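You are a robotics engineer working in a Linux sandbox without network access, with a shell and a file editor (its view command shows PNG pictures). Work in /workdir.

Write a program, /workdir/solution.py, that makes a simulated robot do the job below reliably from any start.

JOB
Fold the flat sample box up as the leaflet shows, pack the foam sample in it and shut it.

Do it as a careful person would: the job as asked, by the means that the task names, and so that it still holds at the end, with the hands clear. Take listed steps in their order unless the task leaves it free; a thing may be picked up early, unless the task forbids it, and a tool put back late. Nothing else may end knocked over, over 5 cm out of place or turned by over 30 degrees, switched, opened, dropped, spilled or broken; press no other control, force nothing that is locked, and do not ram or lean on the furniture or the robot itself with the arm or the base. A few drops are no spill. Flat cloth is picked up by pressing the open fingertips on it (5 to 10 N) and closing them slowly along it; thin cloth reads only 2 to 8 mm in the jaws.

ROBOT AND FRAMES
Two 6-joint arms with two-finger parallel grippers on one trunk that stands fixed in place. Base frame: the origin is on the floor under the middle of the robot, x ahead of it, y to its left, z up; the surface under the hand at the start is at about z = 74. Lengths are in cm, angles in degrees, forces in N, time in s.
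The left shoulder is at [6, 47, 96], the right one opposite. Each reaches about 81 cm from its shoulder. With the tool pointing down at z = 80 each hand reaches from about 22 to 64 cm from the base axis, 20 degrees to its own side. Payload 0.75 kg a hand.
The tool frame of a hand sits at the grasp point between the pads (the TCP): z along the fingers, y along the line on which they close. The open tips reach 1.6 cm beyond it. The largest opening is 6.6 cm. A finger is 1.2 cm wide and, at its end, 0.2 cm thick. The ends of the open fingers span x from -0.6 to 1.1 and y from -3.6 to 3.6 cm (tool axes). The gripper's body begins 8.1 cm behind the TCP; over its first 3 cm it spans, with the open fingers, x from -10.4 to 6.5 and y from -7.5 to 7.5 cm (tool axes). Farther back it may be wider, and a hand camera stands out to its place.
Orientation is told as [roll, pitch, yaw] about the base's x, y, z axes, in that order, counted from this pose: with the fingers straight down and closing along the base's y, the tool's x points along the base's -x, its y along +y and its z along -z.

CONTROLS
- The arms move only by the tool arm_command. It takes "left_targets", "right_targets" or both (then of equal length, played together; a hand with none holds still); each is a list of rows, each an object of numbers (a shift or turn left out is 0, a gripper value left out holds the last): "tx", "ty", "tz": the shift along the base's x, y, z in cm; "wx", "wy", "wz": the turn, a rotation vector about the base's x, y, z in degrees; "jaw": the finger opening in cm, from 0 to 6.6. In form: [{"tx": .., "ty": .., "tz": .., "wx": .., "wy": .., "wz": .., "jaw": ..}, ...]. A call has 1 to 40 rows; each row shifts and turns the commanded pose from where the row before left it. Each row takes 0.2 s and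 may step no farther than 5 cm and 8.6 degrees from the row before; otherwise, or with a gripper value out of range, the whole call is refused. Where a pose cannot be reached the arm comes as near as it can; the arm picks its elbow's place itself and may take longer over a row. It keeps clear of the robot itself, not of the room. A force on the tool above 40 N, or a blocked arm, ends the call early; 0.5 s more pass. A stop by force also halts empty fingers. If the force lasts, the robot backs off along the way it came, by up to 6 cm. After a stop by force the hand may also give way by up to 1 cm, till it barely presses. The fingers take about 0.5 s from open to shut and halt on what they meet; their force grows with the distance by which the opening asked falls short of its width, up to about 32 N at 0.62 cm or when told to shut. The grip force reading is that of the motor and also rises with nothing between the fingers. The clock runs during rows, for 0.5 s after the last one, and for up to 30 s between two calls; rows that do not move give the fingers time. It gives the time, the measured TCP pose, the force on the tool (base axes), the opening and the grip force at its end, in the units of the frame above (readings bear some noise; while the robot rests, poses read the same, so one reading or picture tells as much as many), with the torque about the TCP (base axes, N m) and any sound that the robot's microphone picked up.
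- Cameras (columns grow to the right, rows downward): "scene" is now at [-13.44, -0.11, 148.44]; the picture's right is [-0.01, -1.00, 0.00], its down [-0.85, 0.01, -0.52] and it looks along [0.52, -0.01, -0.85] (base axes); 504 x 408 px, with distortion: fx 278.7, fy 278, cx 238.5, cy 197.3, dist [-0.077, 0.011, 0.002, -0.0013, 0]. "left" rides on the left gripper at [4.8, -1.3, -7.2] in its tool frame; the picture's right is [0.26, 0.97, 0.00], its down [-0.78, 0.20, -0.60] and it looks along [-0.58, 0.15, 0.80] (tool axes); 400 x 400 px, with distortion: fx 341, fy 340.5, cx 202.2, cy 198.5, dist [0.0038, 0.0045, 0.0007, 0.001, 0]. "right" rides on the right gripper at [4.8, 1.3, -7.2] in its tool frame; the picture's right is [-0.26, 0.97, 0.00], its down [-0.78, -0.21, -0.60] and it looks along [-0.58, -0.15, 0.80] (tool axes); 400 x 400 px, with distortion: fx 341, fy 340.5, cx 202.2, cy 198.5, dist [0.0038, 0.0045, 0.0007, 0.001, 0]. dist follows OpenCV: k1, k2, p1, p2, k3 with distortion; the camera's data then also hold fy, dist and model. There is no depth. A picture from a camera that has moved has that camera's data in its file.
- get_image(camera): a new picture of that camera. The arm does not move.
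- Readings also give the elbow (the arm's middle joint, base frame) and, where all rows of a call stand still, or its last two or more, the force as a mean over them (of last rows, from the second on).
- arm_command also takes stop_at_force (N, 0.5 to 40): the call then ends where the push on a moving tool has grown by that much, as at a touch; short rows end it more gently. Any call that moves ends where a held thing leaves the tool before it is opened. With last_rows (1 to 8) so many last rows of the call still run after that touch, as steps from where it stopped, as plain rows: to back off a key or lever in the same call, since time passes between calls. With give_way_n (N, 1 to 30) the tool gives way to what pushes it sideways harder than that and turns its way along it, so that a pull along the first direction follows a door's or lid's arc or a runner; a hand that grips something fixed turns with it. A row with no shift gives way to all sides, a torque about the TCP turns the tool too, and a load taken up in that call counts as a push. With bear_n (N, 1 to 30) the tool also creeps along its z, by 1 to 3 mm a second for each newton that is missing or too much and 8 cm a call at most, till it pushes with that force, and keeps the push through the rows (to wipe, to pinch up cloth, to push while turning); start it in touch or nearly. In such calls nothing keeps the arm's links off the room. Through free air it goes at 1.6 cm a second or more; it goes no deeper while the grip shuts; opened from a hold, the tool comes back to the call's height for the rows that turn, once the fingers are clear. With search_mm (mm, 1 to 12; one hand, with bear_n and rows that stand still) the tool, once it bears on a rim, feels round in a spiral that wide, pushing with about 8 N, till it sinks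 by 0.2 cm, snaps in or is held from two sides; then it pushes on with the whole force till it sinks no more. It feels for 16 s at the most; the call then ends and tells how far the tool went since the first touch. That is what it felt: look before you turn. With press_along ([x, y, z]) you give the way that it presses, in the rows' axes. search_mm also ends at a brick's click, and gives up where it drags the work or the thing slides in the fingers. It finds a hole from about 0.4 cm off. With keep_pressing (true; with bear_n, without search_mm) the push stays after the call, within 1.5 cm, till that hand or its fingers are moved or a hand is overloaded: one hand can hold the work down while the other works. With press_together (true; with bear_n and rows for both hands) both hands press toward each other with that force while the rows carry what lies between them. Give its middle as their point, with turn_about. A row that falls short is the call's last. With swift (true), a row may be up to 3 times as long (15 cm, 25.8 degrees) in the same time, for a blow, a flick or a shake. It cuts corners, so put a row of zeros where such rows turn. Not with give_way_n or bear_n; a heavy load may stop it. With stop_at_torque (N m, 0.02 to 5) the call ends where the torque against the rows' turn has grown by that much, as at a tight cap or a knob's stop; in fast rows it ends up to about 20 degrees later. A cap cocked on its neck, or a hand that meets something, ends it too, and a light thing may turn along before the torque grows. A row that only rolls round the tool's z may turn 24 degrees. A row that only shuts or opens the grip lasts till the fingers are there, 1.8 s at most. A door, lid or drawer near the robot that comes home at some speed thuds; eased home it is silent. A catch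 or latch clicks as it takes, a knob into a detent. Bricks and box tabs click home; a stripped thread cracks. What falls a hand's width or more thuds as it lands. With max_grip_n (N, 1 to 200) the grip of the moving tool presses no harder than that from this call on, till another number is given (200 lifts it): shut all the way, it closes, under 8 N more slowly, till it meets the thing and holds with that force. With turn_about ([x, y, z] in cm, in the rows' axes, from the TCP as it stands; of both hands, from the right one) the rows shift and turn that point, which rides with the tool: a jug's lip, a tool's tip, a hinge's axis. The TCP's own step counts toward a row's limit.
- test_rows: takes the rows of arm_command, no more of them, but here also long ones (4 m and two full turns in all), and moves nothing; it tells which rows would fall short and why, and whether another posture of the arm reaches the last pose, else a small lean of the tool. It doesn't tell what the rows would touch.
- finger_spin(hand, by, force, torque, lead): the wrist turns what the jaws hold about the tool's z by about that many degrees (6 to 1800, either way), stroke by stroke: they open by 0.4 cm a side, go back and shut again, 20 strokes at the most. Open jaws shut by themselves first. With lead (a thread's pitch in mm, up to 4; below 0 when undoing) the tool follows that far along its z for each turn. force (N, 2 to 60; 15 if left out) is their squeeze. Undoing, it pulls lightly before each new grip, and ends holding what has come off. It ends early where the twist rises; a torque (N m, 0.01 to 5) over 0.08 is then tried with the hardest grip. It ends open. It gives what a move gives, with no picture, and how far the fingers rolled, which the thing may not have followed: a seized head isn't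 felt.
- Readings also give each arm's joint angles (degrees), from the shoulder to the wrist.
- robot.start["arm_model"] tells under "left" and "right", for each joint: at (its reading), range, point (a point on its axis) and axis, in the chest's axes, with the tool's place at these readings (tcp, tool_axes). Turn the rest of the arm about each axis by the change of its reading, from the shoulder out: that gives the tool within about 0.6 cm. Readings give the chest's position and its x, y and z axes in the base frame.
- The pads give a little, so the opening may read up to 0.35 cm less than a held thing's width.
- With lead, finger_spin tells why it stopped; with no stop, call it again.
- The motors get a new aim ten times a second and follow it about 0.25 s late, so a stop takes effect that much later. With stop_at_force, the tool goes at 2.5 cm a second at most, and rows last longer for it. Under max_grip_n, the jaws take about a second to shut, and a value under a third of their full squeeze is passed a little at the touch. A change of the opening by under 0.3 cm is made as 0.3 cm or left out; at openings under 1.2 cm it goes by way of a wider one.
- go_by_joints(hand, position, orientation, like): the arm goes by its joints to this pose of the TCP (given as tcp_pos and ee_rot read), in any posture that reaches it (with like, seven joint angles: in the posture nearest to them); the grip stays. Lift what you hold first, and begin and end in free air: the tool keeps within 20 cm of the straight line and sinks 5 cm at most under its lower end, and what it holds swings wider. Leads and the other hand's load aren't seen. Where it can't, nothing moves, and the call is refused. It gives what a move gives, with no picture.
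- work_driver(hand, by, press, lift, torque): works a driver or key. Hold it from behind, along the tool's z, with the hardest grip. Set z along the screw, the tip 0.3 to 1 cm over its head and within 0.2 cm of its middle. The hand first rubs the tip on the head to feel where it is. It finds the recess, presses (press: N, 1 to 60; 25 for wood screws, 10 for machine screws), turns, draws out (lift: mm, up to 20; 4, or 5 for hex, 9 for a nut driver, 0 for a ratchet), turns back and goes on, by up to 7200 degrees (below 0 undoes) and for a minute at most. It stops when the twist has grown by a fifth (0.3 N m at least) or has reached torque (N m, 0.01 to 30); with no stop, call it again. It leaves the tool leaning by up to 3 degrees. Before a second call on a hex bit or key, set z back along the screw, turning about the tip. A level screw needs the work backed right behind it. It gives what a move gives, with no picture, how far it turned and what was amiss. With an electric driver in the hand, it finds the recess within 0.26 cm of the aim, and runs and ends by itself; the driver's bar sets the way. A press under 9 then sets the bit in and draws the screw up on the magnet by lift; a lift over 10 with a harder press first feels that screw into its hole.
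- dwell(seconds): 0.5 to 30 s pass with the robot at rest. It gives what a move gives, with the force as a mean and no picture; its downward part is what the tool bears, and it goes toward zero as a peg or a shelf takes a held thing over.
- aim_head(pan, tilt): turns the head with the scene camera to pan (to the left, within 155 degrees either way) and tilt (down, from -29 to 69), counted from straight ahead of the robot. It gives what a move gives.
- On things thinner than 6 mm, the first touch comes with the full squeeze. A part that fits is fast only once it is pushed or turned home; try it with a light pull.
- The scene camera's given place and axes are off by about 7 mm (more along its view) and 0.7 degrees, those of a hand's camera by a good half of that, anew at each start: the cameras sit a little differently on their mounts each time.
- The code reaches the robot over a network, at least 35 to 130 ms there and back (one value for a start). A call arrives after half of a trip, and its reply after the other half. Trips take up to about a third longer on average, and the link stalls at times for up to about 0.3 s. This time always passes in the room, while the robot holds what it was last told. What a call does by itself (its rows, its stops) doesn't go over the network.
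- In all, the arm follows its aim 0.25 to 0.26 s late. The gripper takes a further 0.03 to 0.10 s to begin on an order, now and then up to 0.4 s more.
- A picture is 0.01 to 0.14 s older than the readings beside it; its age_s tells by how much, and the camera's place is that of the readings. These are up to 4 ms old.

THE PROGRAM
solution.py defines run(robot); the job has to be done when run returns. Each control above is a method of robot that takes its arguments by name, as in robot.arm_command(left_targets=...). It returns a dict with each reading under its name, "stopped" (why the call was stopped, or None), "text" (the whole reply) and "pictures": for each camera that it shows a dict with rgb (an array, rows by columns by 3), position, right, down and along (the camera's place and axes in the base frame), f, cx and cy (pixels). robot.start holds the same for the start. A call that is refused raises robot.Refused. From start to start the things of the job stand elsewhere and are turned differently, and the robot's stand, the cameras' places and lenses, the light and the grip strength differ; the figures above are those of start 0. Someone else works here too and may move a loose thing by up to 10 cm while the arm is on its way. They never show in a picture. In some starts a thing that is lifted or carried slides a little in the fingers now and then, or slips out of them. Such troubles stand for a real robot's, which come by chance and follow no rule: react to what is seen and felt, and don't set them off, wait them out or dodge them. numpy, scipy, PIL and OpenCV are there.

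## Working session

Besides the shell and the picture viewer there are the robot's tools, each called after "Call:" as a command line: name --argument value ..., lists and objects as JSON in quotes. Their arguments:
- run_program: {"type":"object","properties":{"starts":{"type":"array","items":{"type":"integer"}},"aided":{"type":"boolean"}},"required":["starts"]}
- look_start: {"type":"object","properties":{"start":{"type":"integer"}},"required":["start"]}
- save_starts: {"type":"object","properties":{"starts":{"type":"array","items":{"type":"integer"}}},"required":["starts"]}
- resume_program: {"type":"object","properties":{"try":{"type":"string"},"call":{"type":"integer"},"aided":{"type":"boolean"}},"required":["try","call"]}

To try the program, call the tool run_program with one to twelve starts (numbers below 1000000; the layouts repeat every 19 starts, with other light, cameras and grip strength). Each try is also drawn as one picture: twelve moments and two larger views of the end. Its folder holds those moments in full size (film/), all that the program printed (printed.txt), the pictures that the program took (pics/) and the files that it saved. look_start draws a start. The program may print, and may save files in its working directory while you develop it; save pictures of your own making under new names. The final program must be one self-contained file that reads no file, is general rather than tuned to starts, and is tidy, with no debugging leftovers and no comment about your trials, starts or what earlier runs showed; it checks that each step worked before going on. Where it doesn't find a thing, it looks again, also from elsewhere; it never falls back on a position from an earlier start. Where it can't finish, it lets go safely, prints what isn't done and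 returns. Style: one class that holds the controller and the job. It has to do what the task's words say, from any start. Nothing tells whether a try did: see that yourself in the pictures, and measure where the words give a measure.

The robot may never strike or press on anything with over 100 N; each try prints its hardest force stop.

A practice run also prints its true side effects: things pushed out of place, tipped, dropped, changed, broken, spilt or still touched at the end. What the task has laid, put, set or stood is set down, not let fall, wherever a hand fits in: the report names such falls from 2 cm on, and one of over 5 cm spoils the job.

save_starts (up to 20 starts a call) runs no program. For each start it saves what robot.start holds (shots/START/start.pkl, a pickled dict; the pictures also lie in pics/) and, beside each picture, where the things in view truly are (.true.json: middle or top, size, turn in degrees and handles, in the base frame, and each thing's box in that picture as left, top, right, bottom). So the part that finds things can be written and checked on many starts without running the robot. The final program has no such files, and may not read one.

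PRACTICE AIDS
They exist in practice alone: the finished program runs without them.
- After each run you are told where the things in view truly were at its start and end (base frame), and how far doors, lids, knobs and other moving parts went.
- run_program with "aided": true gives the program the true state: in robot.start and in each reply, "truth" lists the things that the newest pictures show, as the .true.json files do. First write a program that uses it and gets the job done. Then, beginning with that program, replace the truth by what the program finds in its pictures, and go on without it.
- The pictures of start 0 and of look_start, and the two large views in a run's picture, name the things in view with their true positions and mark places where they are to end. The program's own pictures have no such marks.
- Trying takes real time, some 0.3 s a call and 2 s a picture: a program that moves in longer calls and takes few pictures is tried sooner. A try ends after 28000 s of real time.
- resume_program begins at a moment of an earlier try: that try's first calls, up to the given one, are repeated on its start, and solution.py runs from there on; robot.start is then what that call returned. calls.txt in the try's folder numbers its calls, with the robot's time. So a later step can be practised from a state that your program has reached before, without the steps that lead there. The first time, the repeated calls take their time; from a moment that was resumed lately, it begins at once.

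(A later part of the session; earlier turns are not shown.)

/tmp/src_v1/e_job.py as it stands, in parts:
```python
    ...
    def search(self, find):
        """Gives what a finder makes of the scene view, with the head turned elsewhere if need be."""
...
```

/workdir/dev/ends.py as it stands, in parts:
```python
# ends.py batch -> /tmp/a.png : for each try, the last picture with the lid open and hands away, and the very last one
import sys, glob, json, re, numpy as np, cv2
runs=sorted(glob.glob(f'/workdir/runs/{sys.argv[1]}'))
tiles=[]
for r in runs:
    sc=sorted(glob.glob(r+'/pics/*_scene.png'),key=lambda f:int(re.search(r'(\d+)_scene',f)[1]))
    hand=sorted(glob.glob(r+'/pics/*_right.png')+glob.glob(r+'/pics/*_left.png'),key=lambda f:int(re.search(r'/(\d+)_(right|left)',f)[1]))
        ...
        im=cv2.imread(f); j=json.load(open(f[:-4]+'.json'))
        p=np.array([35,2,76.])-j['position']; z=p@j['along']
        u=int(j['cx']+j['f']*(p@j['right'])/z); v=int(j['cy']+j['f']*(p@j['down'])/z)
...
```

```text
truly, at the start (base frame, cm): flat sample box middle [46.6, 9.0, 74.1], turned 2.0 degrees; foam sample middle [50.0, -20.4, 75.7], turned 99.0 degrees; flat sample box inside top [46.6, 9.1, 74.2], turned 2.0 degrees; flat sample box left side middle [34.4, 8.7, 74.1], turned to 0.0 degrees (shut 90.0, open 0.0); flat sample box left back ear middle [34.1, 20.2, 74.1], turned to 0.0 degrees (shut 90.0, open 0.0); flat sample box left front ear middle [34.8, -3.0, 74.1], turned to -0.0 degrees (shut 90.0, open 0.0); flat sample box back wall middle [46.3, 20.6, 74.1], turned to -0.0 degrees (shut 90.0, open 0.0); flat sample box front wall middle [46.9, -2.6, 74.1], turned to -0.0 degrees (shut 90.0, open 0.0); flat sample box inner wall middle [47.1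, -8.2, 74.1], turned to -0.0 degrees (shut 90.0, open 0.0); flat sample box left lid wing middle [34.6, 31.8, 74.1], turned to 0.0 degrees (shut 90.0, open 0.0); flat sample box wall top middle [47.0, -5.4, 74.1], turned to -0.0 degrees (shut 90.0, open 0.0); flat sample box lid middle [45.9, 31.8, 74.1], turned to 0.0 degrees (shut 90.0, open 0.0); flat sample box right side middle [58.8, 9.4, 74.1], turned to 0.0 degrees (shut 90.0, open 0.0); flat sample box right back ear middle [58.4, 20.8, 74.1], turned to 0.0 degrees (shut 90.0, open 0.0); flat sample box right front ear middle [59.1, -2.3, 74.1], turned to -0.0 degrees (shut 90.0, open 0.0); flat sample box right lid wing middle [57.3, 32.5, 74.1], turned to 0.0 degrees (shut 90.0, open 0.0)
truly, at the end (base frame, cm): flat sample box middle [38.2, 0.7, 74.1], turned 7.0 degrees; flat sample box inside top [38.2, 0.8, 74.2], turned 7.0 degrees; flat sample box wall top middle [39.2, -8.0, 79.3], turned to 93.2 degrees (shut 90.0, open 0.0); flat sample box left front ear middle [32.6, -8.8, 76.7], turned to 89.6 degrees (shut 90.0, open 0.0); flat sample box back wall middle [37.2, 9.7, 76.7], turned to 87.8 degrees (shut 90.0, open 0.0); flat sample box left back ear middle [30.4, 8.6, 76.7], turned to 89.5 degrees (shut 90.0, open 0.0); flat sample box front wall middle [39.3, -8.2, 76.7], turned to 89.5 degrees (shut 90.0, open 0.0); flat sample box inner wall middle [39.2, -7.7, 76.7], turned to 86.0 degrees (shut 90.0, open 0.0)
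truly, parts that move: flat sample box left side turns from 90 (shut) to 0 (open) degrees: 0 at the start, 0 to 142.1 on the way, 89.5 at the end; flat sample box left back ear turns from 90 (shut) to 0 (open) degrees: 0 at the start, -9 to 157.3 on the way, 89.5 at the end; flat sample box left front ear turns from 90 (shut) to 0 (open) degrees: -0 at the start, -9 to 155.7 on the way, 89.6 at the end; flat sample box back wall turns from 90 (shut) to 0 (open) degrees: -0 at the start, -1.7 to 90.4 on the way, 87.8 at the end; flat sample box front wall turns from 90 (shut) to 0 (open) degrees: -0 at the start, -0.1 to 90.5 on the way, 89.5 at the end; flat sample box inner wall turns from 90 (shut) to 0 (open) degrees: -0 at the start, -0 to 107.4 on the way, 86 at the end; flat sample box left lid wing turns from 90 (shut) to 0 (open) degrees: 0 at the start, 0 to 156.9 on the way, 91.5 at the end; flat sample box wall top turns from 90 (shut) to 0 (open) degrees: -0 at the start, -0 to 98.7 on the way, 93.2 at the end
The box is folded, packed and shut.

start 231: the program ran to its end; ended at 1234 s after 540 calls; force stops 0; side effects: none; picture: runs/088_start231/film.png
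truly, at the start (base frame, cm): flat sample box middle [32.1, 6.4, 74.1], turned 14.0 degrees; foam sample middle [33.4, -19.2, 75.7], turned -160.0 degrees; flat sample box inside top [32.1, 6.5, 74.2], turned 14.0 degrees; flat sample box back wall middle [29.4, 17.6, 74.1], turned to -0.0 degrees (shut 90.0, open 0.0); flat sample box right back ear middle [41.2, 20.4, 74.1], turned to 0.0 degrees (shut 90.0, open 0.0); flat sample box right side middle [43.9, 9.3, 74.1], turned to 0.0 degrees (shut 90.0, open 0.0); flat sample box lid middle [26.7, 28.5, 74.1], turned to 0.0 degrees (shut 90.0, open 0.0); flat sample box left side middle [20.2, 3.5, 74.1], turned to 0.0 degrees (shut 90.0, open 0.0); leaflet for the sample box middle [59.8, 8.3, 87.3], turned -92.0 degrees; flat sample box right lid wing middle [37.6, 31.6, 74.1], turned to 0.0 degrees (shut 90.0, open 0.0); flat sample box front wall middle [34.8, -4.9, 74.1], turned to -0.0 degrees (shut 90.0, open 0.0); flat sample box inner wall middle [36.1, -10.3, 74.1], turned to -0.0 degrees (shut 90.0, open 0.0); flat sample box wall top middle [35.5, -7.6, 74.1], turned to -0.0 degrees (shut 90.0, open 0.0); flat sample box right front ear middle [46.7, -2.1, 74.1], turned to -0.0 degrees (shut 90.0, open 0.0); flat sample box left front ear middle [23.0, -7.8, 74.1], turned to -0.0 degrees (shut 90.0, open 0.0); flat sample box lid flap middle [24.2, 39.0, 74.1], turned to 0.0 degrees (shut 90.0, open 0.0)
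truly, at the end (base frame, cm): flat sample box middle [37.0, 1.0, 74.1], turned 4.0 degrees; flat sample box back wall middle [36.3, 10.0, 76.7], turned to 88.0 degrees (shut 90.0, open 0.0); flat sample box wall top middle [37.6, -7.8, 79.3], turned to 92.4 degrees (shut 90.0, open 0.0); flat sample box right back ear middle [43.2, 10.2, 76.7], turned to 89.5 degrees (shut 90.0, open 0.0); flat sample box inner wall middle [37.6, -7.5, 76.7], turned to 86.8 degrees (shut 90.0, open 0.0); flat sample box lid flap middle [37.6, -7.1, 76.5], turned to 85.9 degrees (shut 90.0, open 0.0)
truly, parts that move: flat sample box back wall turns from 90 (shut) to 0 (open) degrees: -0 at the start, -6.6 to 90.5 on the way, 88 at the end; flat sample box right back ear turns from 90 (shut) to 0 (open) degrees: 0 at the start, -12.3 to 157.5 on the way, 89.5 at the end; flat sample box right side turns from 90 (shut) to 0 (open) degrees: 0 at the start, 0 to 143.7 on the way, 89.5 at the end; flat sample box lid turns from 90 (shut) to 0 (open) degrees: 0 at the start, -4.5 to 94 on the way, 94 at the end; flat sample box left side turns from 90 (shut) to 0 (open) degrees: 0 at the start, 0 to 149.9 on the way, 90.2 at the end; flat sample box right lid wing turns from 90 (shut) to 0 (open) degrees: 0 at the start, -0.2 to 155.7 on the way, 91.1 at the end; flat sample box front wall turns from 90 (shut) to 0 (open) degrees: -0 at the start, -0 to 90.5 on the way, 89.8 at the end; flat sample box inner wall turns from 90 (shut) to 0 (open) degrees: -0 at the start, -0.1 to 106.7 on the way, 86.8 at the end
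The box is folded, packed and shut.

start 236: the program ran to its end; ended at 1261 s after 574 calls; force stops 0; side effects: none; picture: runs/088_start236/film.png
truly, at the start (base frame, cm): flat sample box middle [35.4, 11.3, 74.1], turned 61.0 degrees; foam sample middle [56.3, -8.9, 75.7], turned 170.0 degrees; flat sample box inside top [35.3, 11.3, 74.2], turned 61.0 degrees; flat sample box right side middle [41.3, 21.9, 74.1], turned to 0.0 degrees (shut 90.0, open 0.0); flat sample box right back ear middle [31.3, 27.5, 74.1], turned to 0.0 degrees (shut 90.0, open 0.0); flat sample box back wall middle [25.3, 16.9, 74.1], turned to -0.0 degrees (shut 90.0, open 0.0); flat sample box right front ear middle [51.5, 16.2, 74.1], turned to -0.0 degrees (shut 90.0, open 0.0); flat sample box front wall middle [45.5, 5.6, 74.1], turned to -0.0 degrees (shut 90.0, open 0.0); flat sample box left side middle [29.4, 0.6, 74.1], turned to 0.0 degrees (shut 90.0, open 0.0); leaflet for the sample box middle [61.0, 33.6, 87.3], turned -44.0 degrees; flat sample box left front ear middle [39.6, -5.0, 74.1], turned to -0.0 degrees (shut 90.0, open 0.0); flat sample box right lid wing middle [20.7, 32.4, 74.1], turned to 0.0 degrees (shut 90.0, open 0.0); flat sample box wall top middle [48.0, 4.3, 74.1], turned to -0.0 degrees (shut 90.0, open 0.0); flat sample box lid middle [15.5, 22.3, 74.1], turned to 0.0 degrees (shut 90.0, open 0.0); flat sample box inner wall middle [50.4, 2.9, 74.1], turned to -0.0 degrees (shut 90.0, open 0.0)
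truly, at the end (base frame, cm): flat sample box middle [35.3, 8.2, 74.1], turned 7.0 degrees; flat sample box right back ear middle [41.0, 17.7, 76.7], turned to 89.5 degrees (shut 90.0, open 0.0); leaflet for the sample box middle [61.0, 33.6, 87.3], turned -44.0 degrees; flat sample box lid middle [35.2, 8.7, 79.0], turned to 93.6 degrees (shut 90.0, open 0.0); flat sample box left lid wing middle [26.1, 7.3, 76.9], turned to 89.7 degrees (shut 90.0, open 0.0); flat sample box right side middle [44.8, 9.4, 76.7], turned to 89.9 degrees (shut 90.0, open 0.0); flat sample box left side middle [25.8, 7.0, 76.7], turned to 89.4 degrees (shut 90.0, open 0.0)
truly, parts that move: flat sample box right side turns from 90 (shut) to 0 (open) degrees: 0 at the start, 0 to 143.3 on the way, 89.9 at the end; flat sample box right back ear turns from 90 (shut) to 0 (open) degrees: 0 at the start, -11.4 to 155.3 on the way, 89.5 at the end; flat sample box back wall turns from 90 (shut) to 0 (open) degrees: -0 at the start, -7.9 to 86.5 on the way, 86.5 at the end; flat sample box right front ear turns from 90 (shut) to 0 (open) degrees: -0 at the start, -11.5 to 154.6 on the way, 89.6 at the end; flat sample box front wall turns from 90 (shut) to 0 (open) degrees: -0 at the start, -0 to 90.5 on the way, 89.5 at the end; flat sample box left side turns from 90 (shut) to 0 (open) degrees: 0 at the start, 0 to 136.5 on the way, 89.4 at the end; flat sample box left front ear turns from 90 (shut) to 0 (open) degrees: -0 at the start, -0.4 to 153.3 on the way, 89.6 at the end; flat sample box right lid wing turns from 90 (shut) to 0 (open) degrees: 0 at the start, -1.4 to 153.7 on the way, 89.9 at the end
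While packing the foam: the foam does not lie in the box.
The box is folded, packed and shut.

start 225: the program ran to its end; ended at 1107 s after 479 calls; force stops 0; side effects: none; picture: runs/088_start225/film.png
truly, at the start (base frame, cm): flat sample box middle [26.9, 8.0, 74.1], turned 30.0 degrees; foam sample middle [38.3, -15.2, 75.7], turned 40.0 degrees; flat sample box inside top [26.8, 8.1, 74.2], turned 30.0 degrees; flat sample box inner wall middle [35.5, -6.9, 74.1], turned to -0.0 degrees (shut 90.0, open 0.0); flat sample box wall top middle [34.1, -4.4, 74.1], turned to -0.0 degrees (shut 90.0, open 0.0); flat sample box front wall middle [32.7, -2.0, 74.1], turned to -0.0 degrees (shut 90.0, open 0.0); flat sample box left front ear middle [22.2, -8.2, 74.1], turned to -0.0 degrees (shut 90.0, open 0.0); flat sample box right front ear middle [43.3, 4.0, 74.1], turned to -0.0 degrees (shut 90.0, open 0.0); flat sample box right side middle [37.5, 14.1, 74.1], turned to -0.0 degrees (shut 90.0, open 0.0); flat sample box right back ear middle [31.7, 24.1, 74.1], turned to 0.0 degrees (shut 90.0, open 0.0); flat sample box back wall middle [21.1, 18.0, 74.1], turned to -0.0 degrees (shut 90.0, open 0.0); flat sample box right lid wing middle [25.1, 33.7, 74.1], turned to 0.0 degrees (shut 90.0, open 0.0); flat sample box lid middle [15.5, 27.7, 74.1], turned to -0.0 degrees (shut 90.0, open 0.0); leaflet for the sample box middle [60.6, 19.9, 87.3], turned -90.0 degrees
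truly, at the end (base frame, cm): flat sample box middle [36.7, 0.8, 74.1], turned 4.0 degrees; flat sample box inside top [36.7, 0.9, 74.2], turned 4.0 degrees; flat sample box wall top middle [37.4, -7.9, 79.3], turned to 92.7 degrees (shut 90.0, open 0.0); leaflet for the sample box middle [60.6, 19.9, 87.3], turned -90.0 degrees; flat sample box front wall middle [37.4, -8.2, 76.7], turned to 89.5 degrees (shut 90.0, open 0.0); flat sample box inner wall middle [37.3, -7.7, 76.7], turned to 86.7 degrees (shut 90.0, open 0.0)
truly, parts that move: flat sample box inner wall turns from 90 (shut) to 0 (open) degrees: -0 at the start, -0 to 106.6 on the way, 86.7 at the end; flat sample box wall top turns from 90 (shut) to 0 (open) degrees: -0 at the start, -0 to 102.4 on the way, 92.7 at the end; flat sample box front wall turns from 90 (shut) to 0 (open) degrees: -0 at the start, -0.1 to 90.5 on the way, 89.5 at the end; flat sample box left front ear turns from 90 (shut) to 0 (open) degrees: -0 at the start, -27.7 to 154.7 on the way, 89.6 at the end; flat sample box right front ear turns from 90 (shut) to 0 (open) degrees: -0 at the start, -13.3 to 155.3 on the way, 89.6 at the end; flat sample box right side turns from 90 (shut) to 0 (open) degrees: -0 at the start, -0 to 147 on the way, 89.5 at the end; flat sample box right back ear turns from 90 (shut) to 0 (open) degrees: 0 at the start, -13.6 to 156.2 on the way, 87.7 at the end; flat sample box back wall turns from 90 (shut) to 0 (open) degrees: -0 at the start, -7.2 to 79.5 on the way, 79.5 at the end
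The box is folded, packed and shut.

start 233: the program ran to its end; ended at 1271 s after 566 calls; force stops 0; side effects: none; picture: runs/088_start233/film.png
truly, at the start (base frame, cm): flat sample box middle [32.0, 28.4, 74.1], turned -6.0 degrees; foam sample middle [38.2, -4.1, 75.7], turned 107.0 degrees; flat sample box inside top [32.0, 28.6, 74.2], turned -6.0 degrees; flat sample box inner wall middle [30.3, 11.3, 74.1], turned to -0.0 degrees (shut 90.0, open 0.0); flat sample box wall top middle [30.6, 14.1, 74.1], turned to -0.0 degrees (shut 90.0, open 0.0); flat sample box front wall middle [30.9, 16.9, 74.1], turned to -0.0 degrees (shut 90.0, open 0.0); flat sample box right front ear middle [43.0, 15.6, 74.1], turned to -0.0 degrees (shut 90.0, open 0.0); flat sample box lid middle [34.3, 51.1, 74.1], turned to 0.0 degrees (shut 90.0, open 0.0); flat sample box back wall middle [33.2, 40.0, 74.1], turned to -0.0 degrees (shut 90.0, open 0.0); flat sample box left lid wing middle [23.1, 52.6, 74.1], turned to 0.0 degrees (shut 90.0, open 0.0); flat sample box left back ear middle [21.1, 41.1, 74.1], turned to 0.0 degrees (shut 90.0, open 0.0); flat sample box lid flap middle [35.4, 61.8, 74.1], turned to 0.0 degrees (shut 90.0, open 0.0); flat sample box right lid wing middle [45.6, 50.4, 74.1], turned to 0.0 degrees (shut 90.0, open 0.0); flat sample box left side middle [19.9, 29.7, 74.1], turned to 0.0 degrees (shut 90.0, open 0.0); flat sample box right side middle [44.2, 27.2, 74.1], turned to 0.0 degrees (shut 90.0, open 0.0); flat sample box right back ear middle [45.3, 38.7, 74.1], turned to 0.0 degrees (shut 90.0, open 0.0)
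truly, at the end (base frame, cm): flat sample box middle [36.4, 1.0, 74.1], turned 4.0 degrees; foam sample middle [36.2, 1.4, 75.9], turned -176.0 degrees; flat sample box inside top [36.4, 1.1, 74.2], turned 4.0 degrees; leaflet for the sample box middle [61.3, 31.2, 87.3], turned -95.0 degrees; yellow t-shirt middle [25.9, -68.9, 77.5], its own corners (two of the hem, then the upper outer ends) [[17.9, -68.4, 74.2], [25.6, -66.5, 74.1], [27.7, -78.9, 74.1], [19.9, -61.7, 74.3]], the middle of its top edge [35.2, -74.1, 74.2], 18% lying open; flat sample box wall top middle [37.1, -7.7, 79.3], turned to 93.5 degrees (shut 90.0, open 0.0); flat sample box back wall middle [35.8, 10.1, 76.7], turned to 87.8 degrees (shut 90.0, open 0.0); flat sample box left back ear middle [29.0, 9.3, 76.7], turned to 89.5 degrees (shut 90.0, open 0.0); flat sample box right back ear middle [42.6, 10.2, 76.7], turned to 89.5 degrees (shut 90.0, open 0.0); flat sample box front wall middle [37.1, -7.9, 76.7], turned to 89.5 degrees (shut 90.0, open 0.0); flat sample box inner wall middle [37.0, -7.4, 76.7], turned to 85.7 degrees (shut 90.0, open 0.0); flat sample box right front ear middle [43.7, -7.2, 76.7], turned to 89.6 degrees (shut 90.0, open 0.0)
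truly, parts that move: flat sample box inner wall turns from 90 (shut) to 0 (open) degrees: -0 at the start, -0 to 107.3 on the way, 85.7 at the end; flat sample box wall top turns from 90 (shut) to 0 (open) degrees: -0 at the start, -0 to 102.1 on the way, 93.5 at the end; flat sample box front wall turns from 90 (shut) to 0 (open) degrees: -0 at the start, -0 to 90.6 on the way, 89.5 at the end; flat sample box right front ear turns from 90 (shut) to 0 (open) degrees: -0 at the start, -18.2 to 153.1 on the way, 89.6 at the end; flat sample box lid turns from 90 (shut) to 0 (open) degrees: 0 at the start, -5.5 to 94.3 on the way, 94.2 at the end; flat sample box back wall turns from 90 (shut) to 0 (open) degrees: -0 at the start, -7.7 to 90.5 on the way, 87.8 at the end; flat sample box left lid wing turns from 90 (shut) to 0 (open) degrees: 0 at the start, -3.2 to 156.4 on the way, 91.4 at the end; flat sample box left back ear turns from 90 (shut) to 0 (open) degrees: 0 at the start, -33.9 to 156.9 on the way, 89.5 at the end
The box is folded, packed and shut.

start 221: the program ran to its end; ended at 1159 s after 508 calls; force stops 0; side effects: none; picture: runs/088_start221/film.png
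truly, at the start (base frame, cm): flat sample box middle [29.6, 12.5, 74.1], turned -10.0 degrees; foam sample middle [33.2, -11.8, 75.8], turned -87.0 degrees; flat sample box inside top [29.6, 12.6, 74.2], turned -10.0 degrees; flat sample box inner wall middle [26.6, -4.4, 74.1], turned to -0.0 degrees (shut 90.0, open 0.0); flat sample box wall top middle [27.1, -1.7, 74.1], turned to -0.0 degrees (shut 90.0, open 0.0); flat sample box front wall middle [27.6, 1.1, 74.1], turned to -0.0 degrees (shut 90.0, open 0.0); flat sample box right front ear middle [39.5, -1.1, 74.1], turned to -0.0 degrees (shut 90.0, open 0.0); flat sample box back wall middle [31.6, 23.9, 74.1], turned to -0.0 degrees (shut 90.0, open 0.0); flat sample box right back ear middle [43.6, 21.7, 74.1], turned to 0.0 degrees (shut 90.0, open 0.0); flat sample box lid middle [33.6, 34.9, 74.1], turned to 0.0 degrees (shut 90.0, open 0.0); flat sample box right lid wing middle [44.8, 33.3, 74.1], turned to 0.0 degrees (shut 90.0, open 0.0); leaflet for the sample box middle [60.9, 13.1, 87.3], turned -88.0 degrees; flat sample box right side middle [41.6, 10.4, 74.1], turned to 0.0 degrees (shut 90.0, open 0.0); flat sample box left lid wing middle [22.5, 37.3, 74.1], turned to 0.0 degrees (shut 90.0, open 0.0); flat sample box lid flap middle [35.5, 45.6, 74.1], turned to 0.0 degrees (shut 90.0, open 0.0)
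truly, at the end (base frame, cm): flat sample box middle [35.8, 0.7, 74.1], turned 3.0 degrees; foam sample middle [35.9, 0.9, 75.9], turned -178.0 degrees; flat sample box inside top [35.8, 0.8, 74.2], turned 3.0 degrees; flat sample box wall top middle [36.2, -8.1, 79.3], turned to 93.0 degrees (shut 90.0, open 0.0); flat sample box back wall middle [35.4, 9.7, 76.7], turned to 88.0 degrees (shut 90.0, open 0.0); flat sample box left front ear middle [29.5, -8.3, 76.7], turned to 89.6 degrees (shut 90.0, open 0.0); flat sample box front wall middle [36.2, -8.3, 76.7], turned to 89.5 degrees (shut 90.0, open 0.0); flat sample box inner wall middle [36.2, -7.8, 76.7], turned to 86.2 degrees (shut 90.0, open 0.0); flat sample box right back ear middle [42.3, 9.7, 76.7], turned to 89.7 degrees (shut 90.0, open 0.0); yellow t-shirt middle [25.9, -73.9, 77.5], its own corners (two of the hem, then the upper outer ends) [[17.9, -73.4, 74.2], [25.6, -71.5, 74.1], [27.7, -83.9, 74.1], [19.9, -66.7, 74.3]], the middle of its top edge [35.2, -79.1, 74.2], 18% lying open; flat sample box right front ear middle [42.9, -7.7, 76.7], turned to 89.6 degrees (shut 90.0, open 0.0)
truly, parts that move: flat sample box inner wall turns from 90 (shut) to 0 (open) degrees: -0 at the start, -0 to 107.4 on the way, 86.2 at the end; flat sample box wall top turns from 90 (shut) to 0 (open) degrees: -0 at the start, -0 to 99.6 on the way, 93 at the end; flat sample box front wall turns from 90 (shut) to 0 (open) degrees: -0 at the start, -0 to 90.5 on the way, 89.5 at the end; flat sample box right front ear turns from 90 (shut) to 0 (open) degrees: -0 at the start, -20.8 to 155.8 on the way, 89.6 at the end; flat sample box back wall turns from 90 (shut) to 0 (open) degrees: -0 at the start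, -7.8 to 90.5 on the way, 88 at the end; flat sample box right back ear turns from 90 (shut) to 0 (open) degrees: 0 at the start, -20.7 to 155.7 on the way, 89.7 at the end; flat sample box lid turns from 90 (shut) to 0 (open) degrees: 0 at the start, -5.7 to 94.1 on the way, 94.1 at the end; flat sample box right lid wing turns from 90 (shut) to 0 (open) degrees: 0 at the start, 0 to 153.9 on the way, 89.9 at the end
The box is folded, packed and shut.
```

```bash
cd /workdir && cat > dev/seq.py <<'EOF'
# seq.py run from to [step] -> /tmp/a.png : scene pictures (by picture number) around the box
import sys, glob, json, re, numpy as np, cv2
r=glob.glob(f'/workdir/runs/{sys.argv[1]}')[0]; a,b=map(int,sys.argv[2:4]); step=int(sys.argv[4]) if len(sys.argv)>4 else 1
num=lambda f:int(re.search(r'/(\d+)_\w+\.png',f)[1])
fs=[f for f in sorted(glob.glob(r+'/pics/*_scene.png'),key=num) if a<=num(f)<=b][::step][:12]
tiles=[]
for f in fs:
    im=cv2.imread(f); j=json.load(open(f[:-4]+'.json'))
    p=np.array([37,6,76.])-j['position']; z=p@j['along']
    u=int(j['cx']+j['f']*(p@j['right'])/z); v=int(j['cy']+j['f']*(p@j['down'])/z)
    t=cv2.resize(im[v-55:v+50,u-85:u+85],None,fx=2.5,fy=2.5,interpolation=cv2.INTER_CUBIC)
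    cv2.putText(t,str(num(f)),(3,14),0,0.5,(0,255,255),1); tiles.append(t)
while len(tiles)%3: tiles.append(tiles[0]*0)
cv2.imwrite('/tmp/a.png',np.vstack([np.hstack(tiles[i:i+3]) for i in range(0,len(tiles),3)]))
EOF
ls runs/088_start211/pics | grep png | sort -n | tr '\n' ' ' | sed 's/_scene.png//g; s/.png//g' | cut -c1-900; ls runs/088_start211/film; python3 dev/seq.py 088_start211 300 520 2
```

```text
000_left 000_right 000 005 006 007 010_left 012_left 015_left 017_left 021_left 025_left 028_left 031 032 035_right 037_right 040_right 042_right 045_right 048_right 051_right 054 055 058 064 071 072_left 080 081_left 090 091_left 101 102_left 109 110_left 120 121_left 128 129_left 139 140_left 146 148 149_right 162 164 170 178 179_left 188 189_left 195 196_left 203 204_left 210 211_left 217 218_left 227 228_left 236 237_left 246 248 255 257 263 278 280 281_right 298 300 310 312 319 328 329 331 338 351 353 362 364 368 381 383 387 400 402 412 414 421 435 436 438 447 449 454 465 485 499 500 502 509 511 532 546 560 573 584 595 606 620 631 642 656 668 682 694 698 700 716 727 738 752 764 778 792 803 817 832 845 856 867 880 884 887 894 897 914 927 932 935 951 966 978 992 1007 1019 1032 1044 1059 1071 1086 1091 1093 1102 1105 1124 1135 1149 1160 1174 1187 1200 1212 1224 1238 1249 1260 1273 1287
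00_0s.png
01_1570s.png
02_2595s.png
03_2980s.png
04_3443s.png
05_3657s.png
06_3977s.png
07_4107s.png
08_4274s.png
09_4398s.png
10_4566s.png
11_4669s.png
```

View /tmp/a.png

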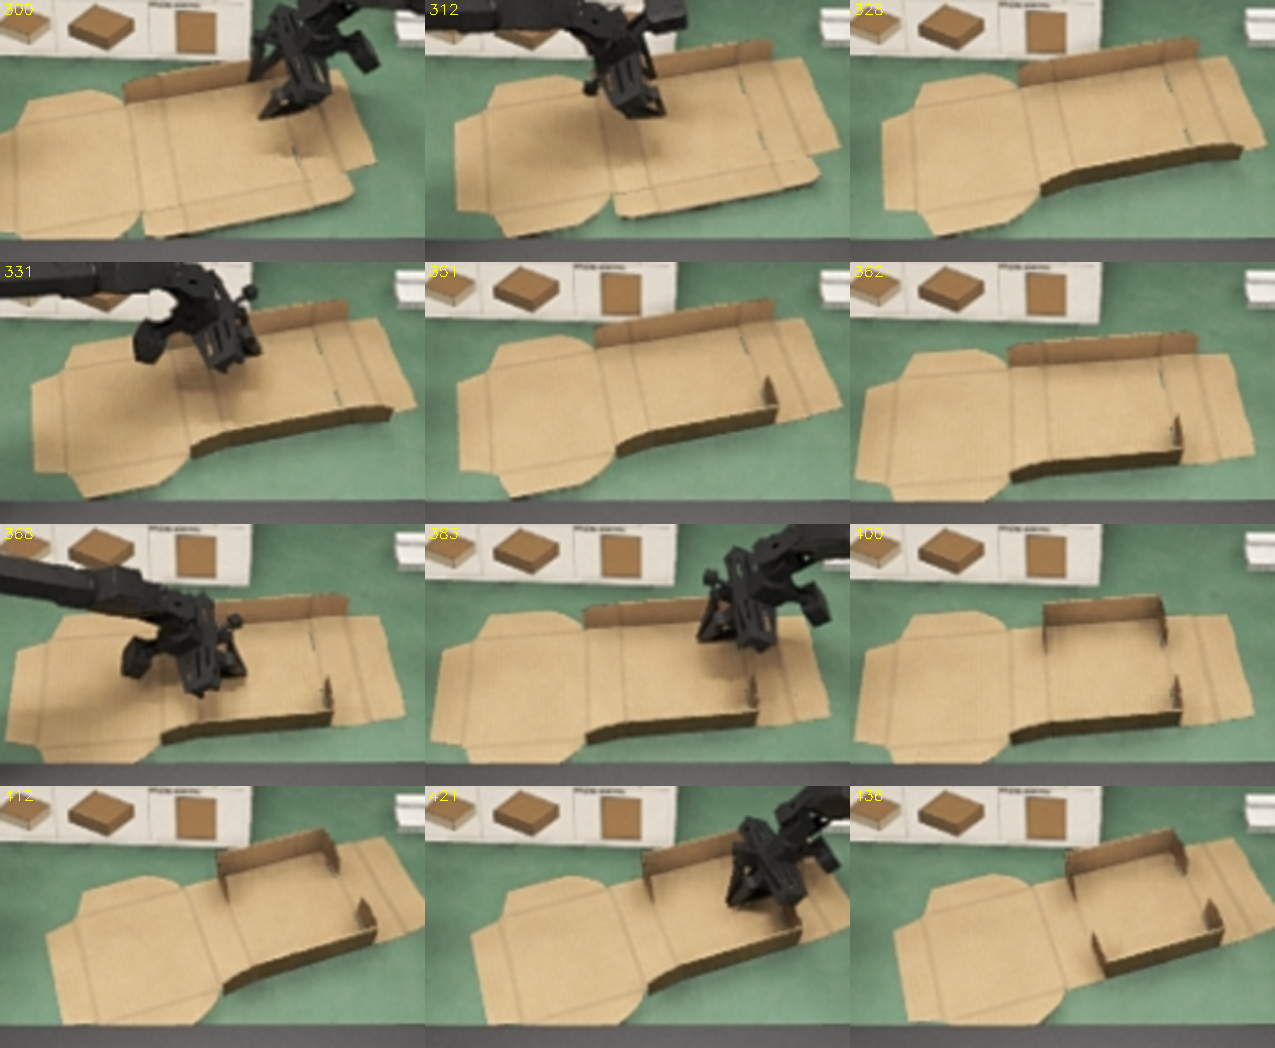

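```bash
cd /workdir && python3 dev/seq.py 088_start211 485 632 1
```

```text
(no output)
```

View /tmp/a.png

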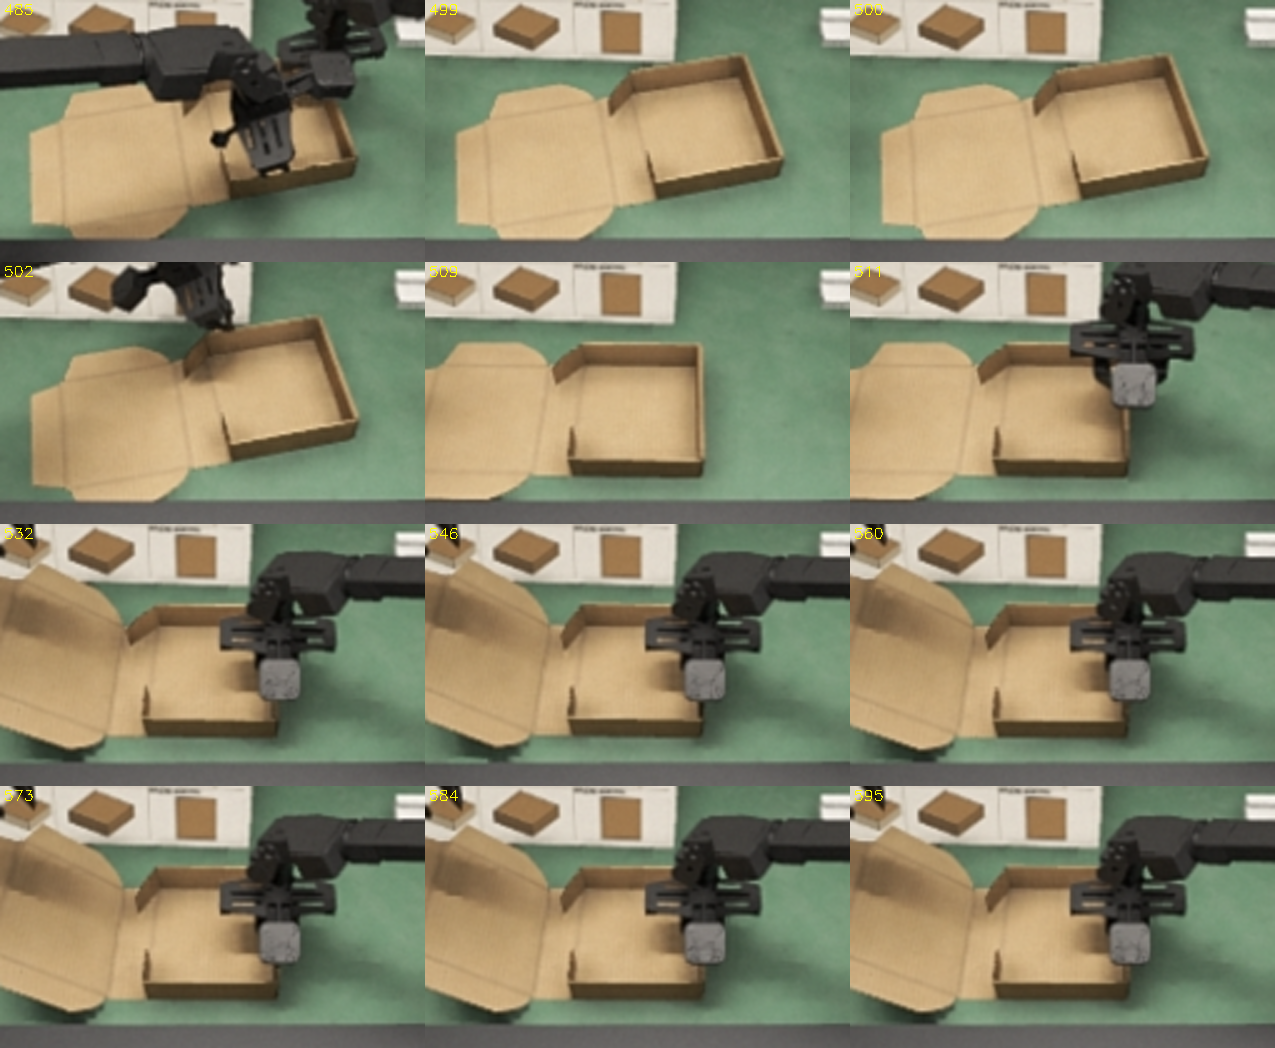

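```bash
cd /workdir && python3 dev/seq.py 088_start211 436 486 1; sed -n 395,470p runs/088_start211/calls.txt | awk '{printf "%s:%s:%s ", $1,$2,substr($4,1,3)}'
```

```text
395:763.0:arm 396:769.8:arm 397:772.4:dwe 398:776.9:arm 399:784.0:arm 400:784.8:arm 401:786.2:arm 402:791.4:arm 403:791.5:get 404:793.0:get 405:804.0:arm 406:804.1:get 407:806.0:arm 408:806.8:arm 409:807.6:arm 410:808.9:arm 411:810.3:arm 412:811.1:arm 413:812.6:arm 414:818.8:arm 415:818.9:get 416:827.4:arm 417:827.5:get 418:829.3:arm 419:830.1:arm 420:830.9:arm 421:832.2:arm 422:832.3:get 423:837.3:arm 424:838.5:arm 425:839.3:arm 426:840.5:arm 427:842.0:arm 428:843.6:arm 429:844.5:arm 430:848.5:arm 431:850.6:dwe 432:854.0:arm 433:854.1:get 434:856.5:arm 435:863.5:arm 436:864.5:arm 437:866.3:arm 438:867.5:arm 439:868.5:arm 440:869.5:arm 441:870.7:arm 442:873.3:dwe 443:875.9:dwe 444:878.5:dwe 445:881.1:dwe 446:883.7:dwe 447:886.4:dwe 448:889.0:dwe 449:891.6:dwe 450:894.2:dwe 451:896.8:dwe 452:898.2:arm 453:898.3:get 454:904.8:arm 455:905.8:arm 456:906.7:arm 457:907.5:arm 458:908.3:arm 459:909.5:arm 460:910.3:arm 461:911.6:arm 462:913.0:arm 463:920.1:arm 464:922.9:arm 465:924.7:arm 466:929.9:arm 467:930.0:get 468:930.7:get 469:941.0:arm 470:941.1:get 
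```

View /tmp/a.png

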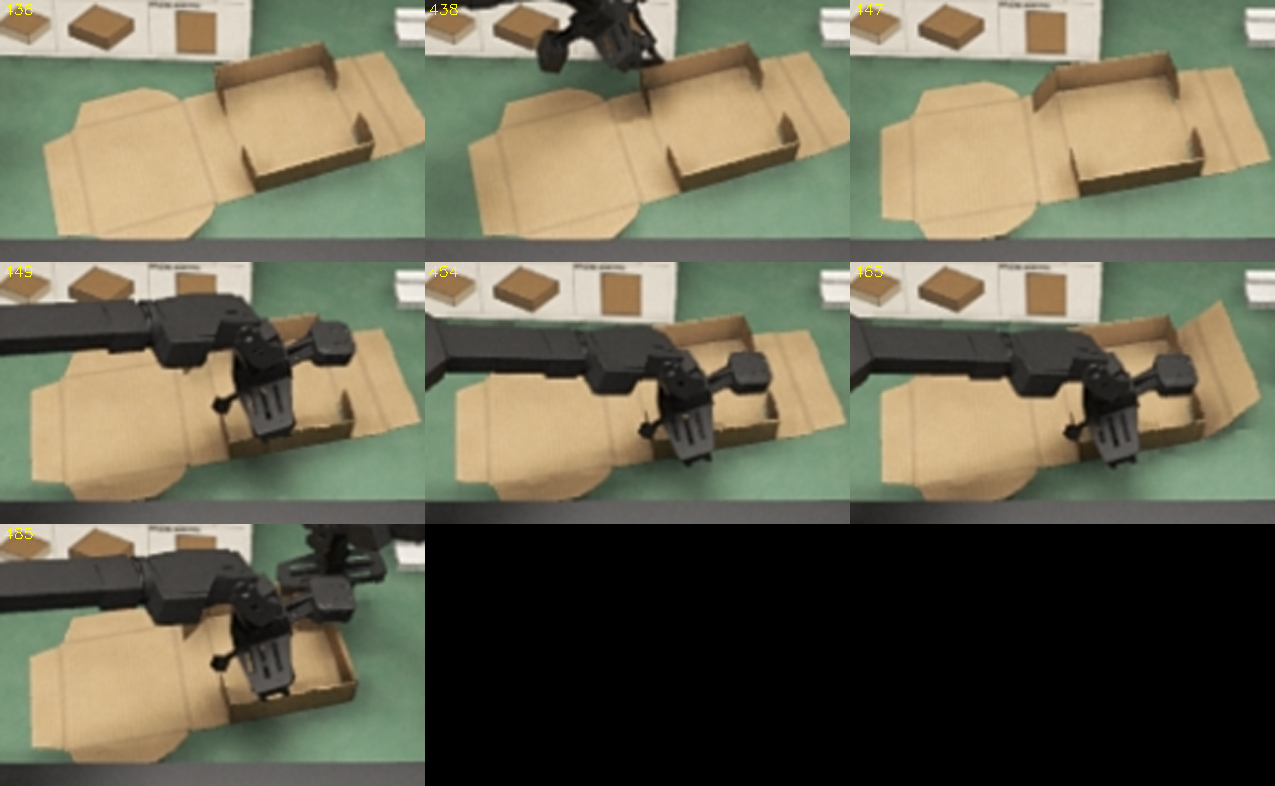

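```bash
cd /workdir && ls runs/088_start236/pics | grep png | sort -n | tail -32 | tr '\n' ' ' | sed 's/_scene.png//g; s/.png//g'; python3 dev/seq.py 088_start236 505 575 1; python3 -c "
import cv2; im=cv2.imread('/tmp/a.png'); cv2.imwrite('/tmp/a.png',cv2.resize(im,None,fx=.8,fy=.8,interpolation=cv2.INTER_AREA))"
```

```text
416 426 428 442 453 457 460 470 473 487 492 493 495 496_right 512 513 515 516_right 531 533 541 543 544_right 560 561 563 573 575 585 587 596 604 
```

View /tmp/a.png

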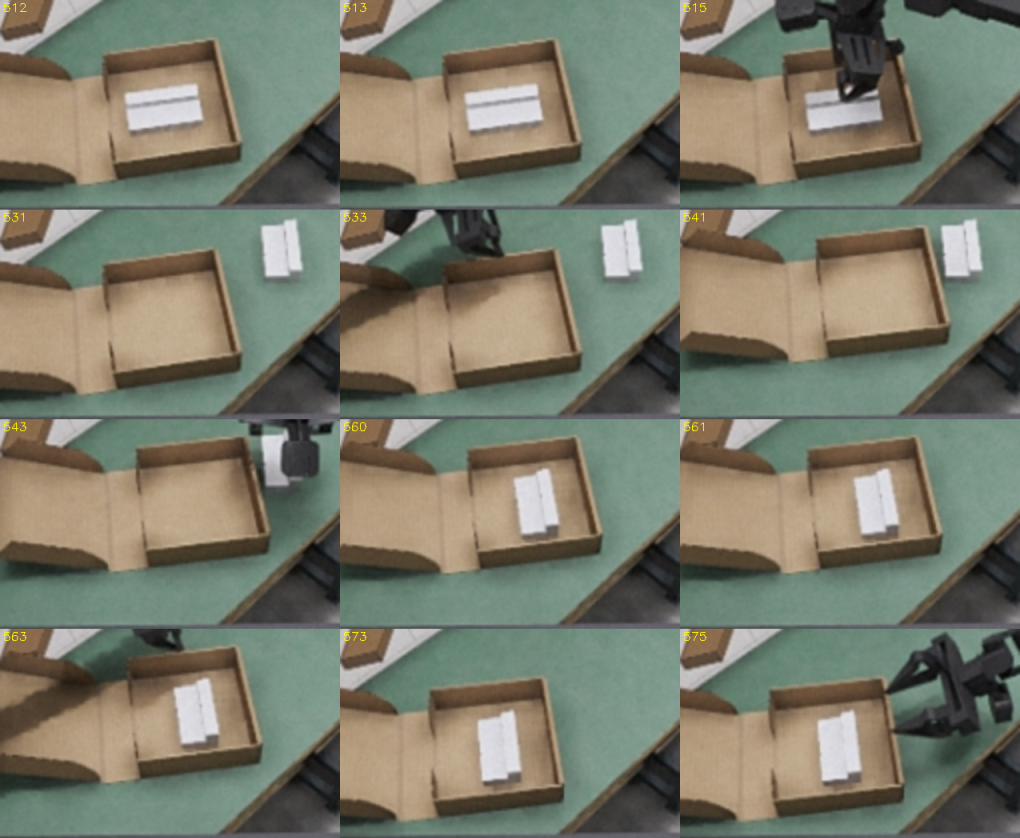

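```bash
cd /workdir && python3 - <<'EOF'
import re,glob,numpy as np
d={}
for f in glob.glob('runs/08[3-6]_*/out.txt'):
    for l in open(f):
        for k,a,b in re.findall(r'(nbe|fbe|nfe|ffe)=(-?\d+)\((-?\d+)\)',l):
            if int(b)>60: d.setdefault(k,[]).append((int(a),int(b)))
for k,v in d.items():
    v=np.array(v); print(k,len(v),'est',np.percentile(v[:,0],[0,2,10,50,90,100]),'true',np.percentile(v[:,1],[0,2,10,50,90,100]),'err',np.percentile(v[:,0]-v[:,1],[0,2,50,98,100]))
EOF
grep -h "does not come up" runs/08[0-6]_*/out.txt | wc -l; for r in runs/08[4-8]_*; do echo -n "$(basename $r | sed 's/_start/:/'):$(ls $r/pics | grep -c 'left.png') "; done
```

```text
fbe 94 est [86. 86. 87. 87. 88. 94.] true [ 87.   87.   88.   88.  140.1 153. ] err [-66. -66.  -1.   5.   5.]
nfe 105 est [87. 87. 88. 89. 91. 92.] true [ 86.  87.  87.  88.  89. 108.] err [-20. -20.   2.   4.   4.]
nbe 49 est [88.   88.96 91.   93.   94.   95.  ] true [ 88.  88.  88.  89. 160. 160.] err [-66.   -66.     3.     6.04   7.  ]
ffe 41 est [86. 86. 86. 87. 89. 89.] true [87. 87. 87. 88. 88. 89.] err [-2. -2.  0.  1.  1.]
0
084:39:9 084:41:12 084:43:8 084:50:8 085:38:8 085:40:10 085:42:9 085:43:8 085:44:11 085:45:10 085:47:9 085:48:10 086:40:10 086:42:10 086:43:8 086:46:9 086:49:9 086:52:9 086:53:11 086:55:10 086:56:9 086:58:9 086:60:10 086:69:8 087:200:12 087:202:8 087:203:8 087:206:9 087:209:8 087:212:10 087:213:10 087:214:8 087:215:10 087:216:10 087:217:9 087:218:9 088:201:9 088:204:8 088:205:8 088:207:20 088:208:8 088:210:10 088:211:24 088:221:8 088:225:9 088:231:9 088:233:8 088:236:9 
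```

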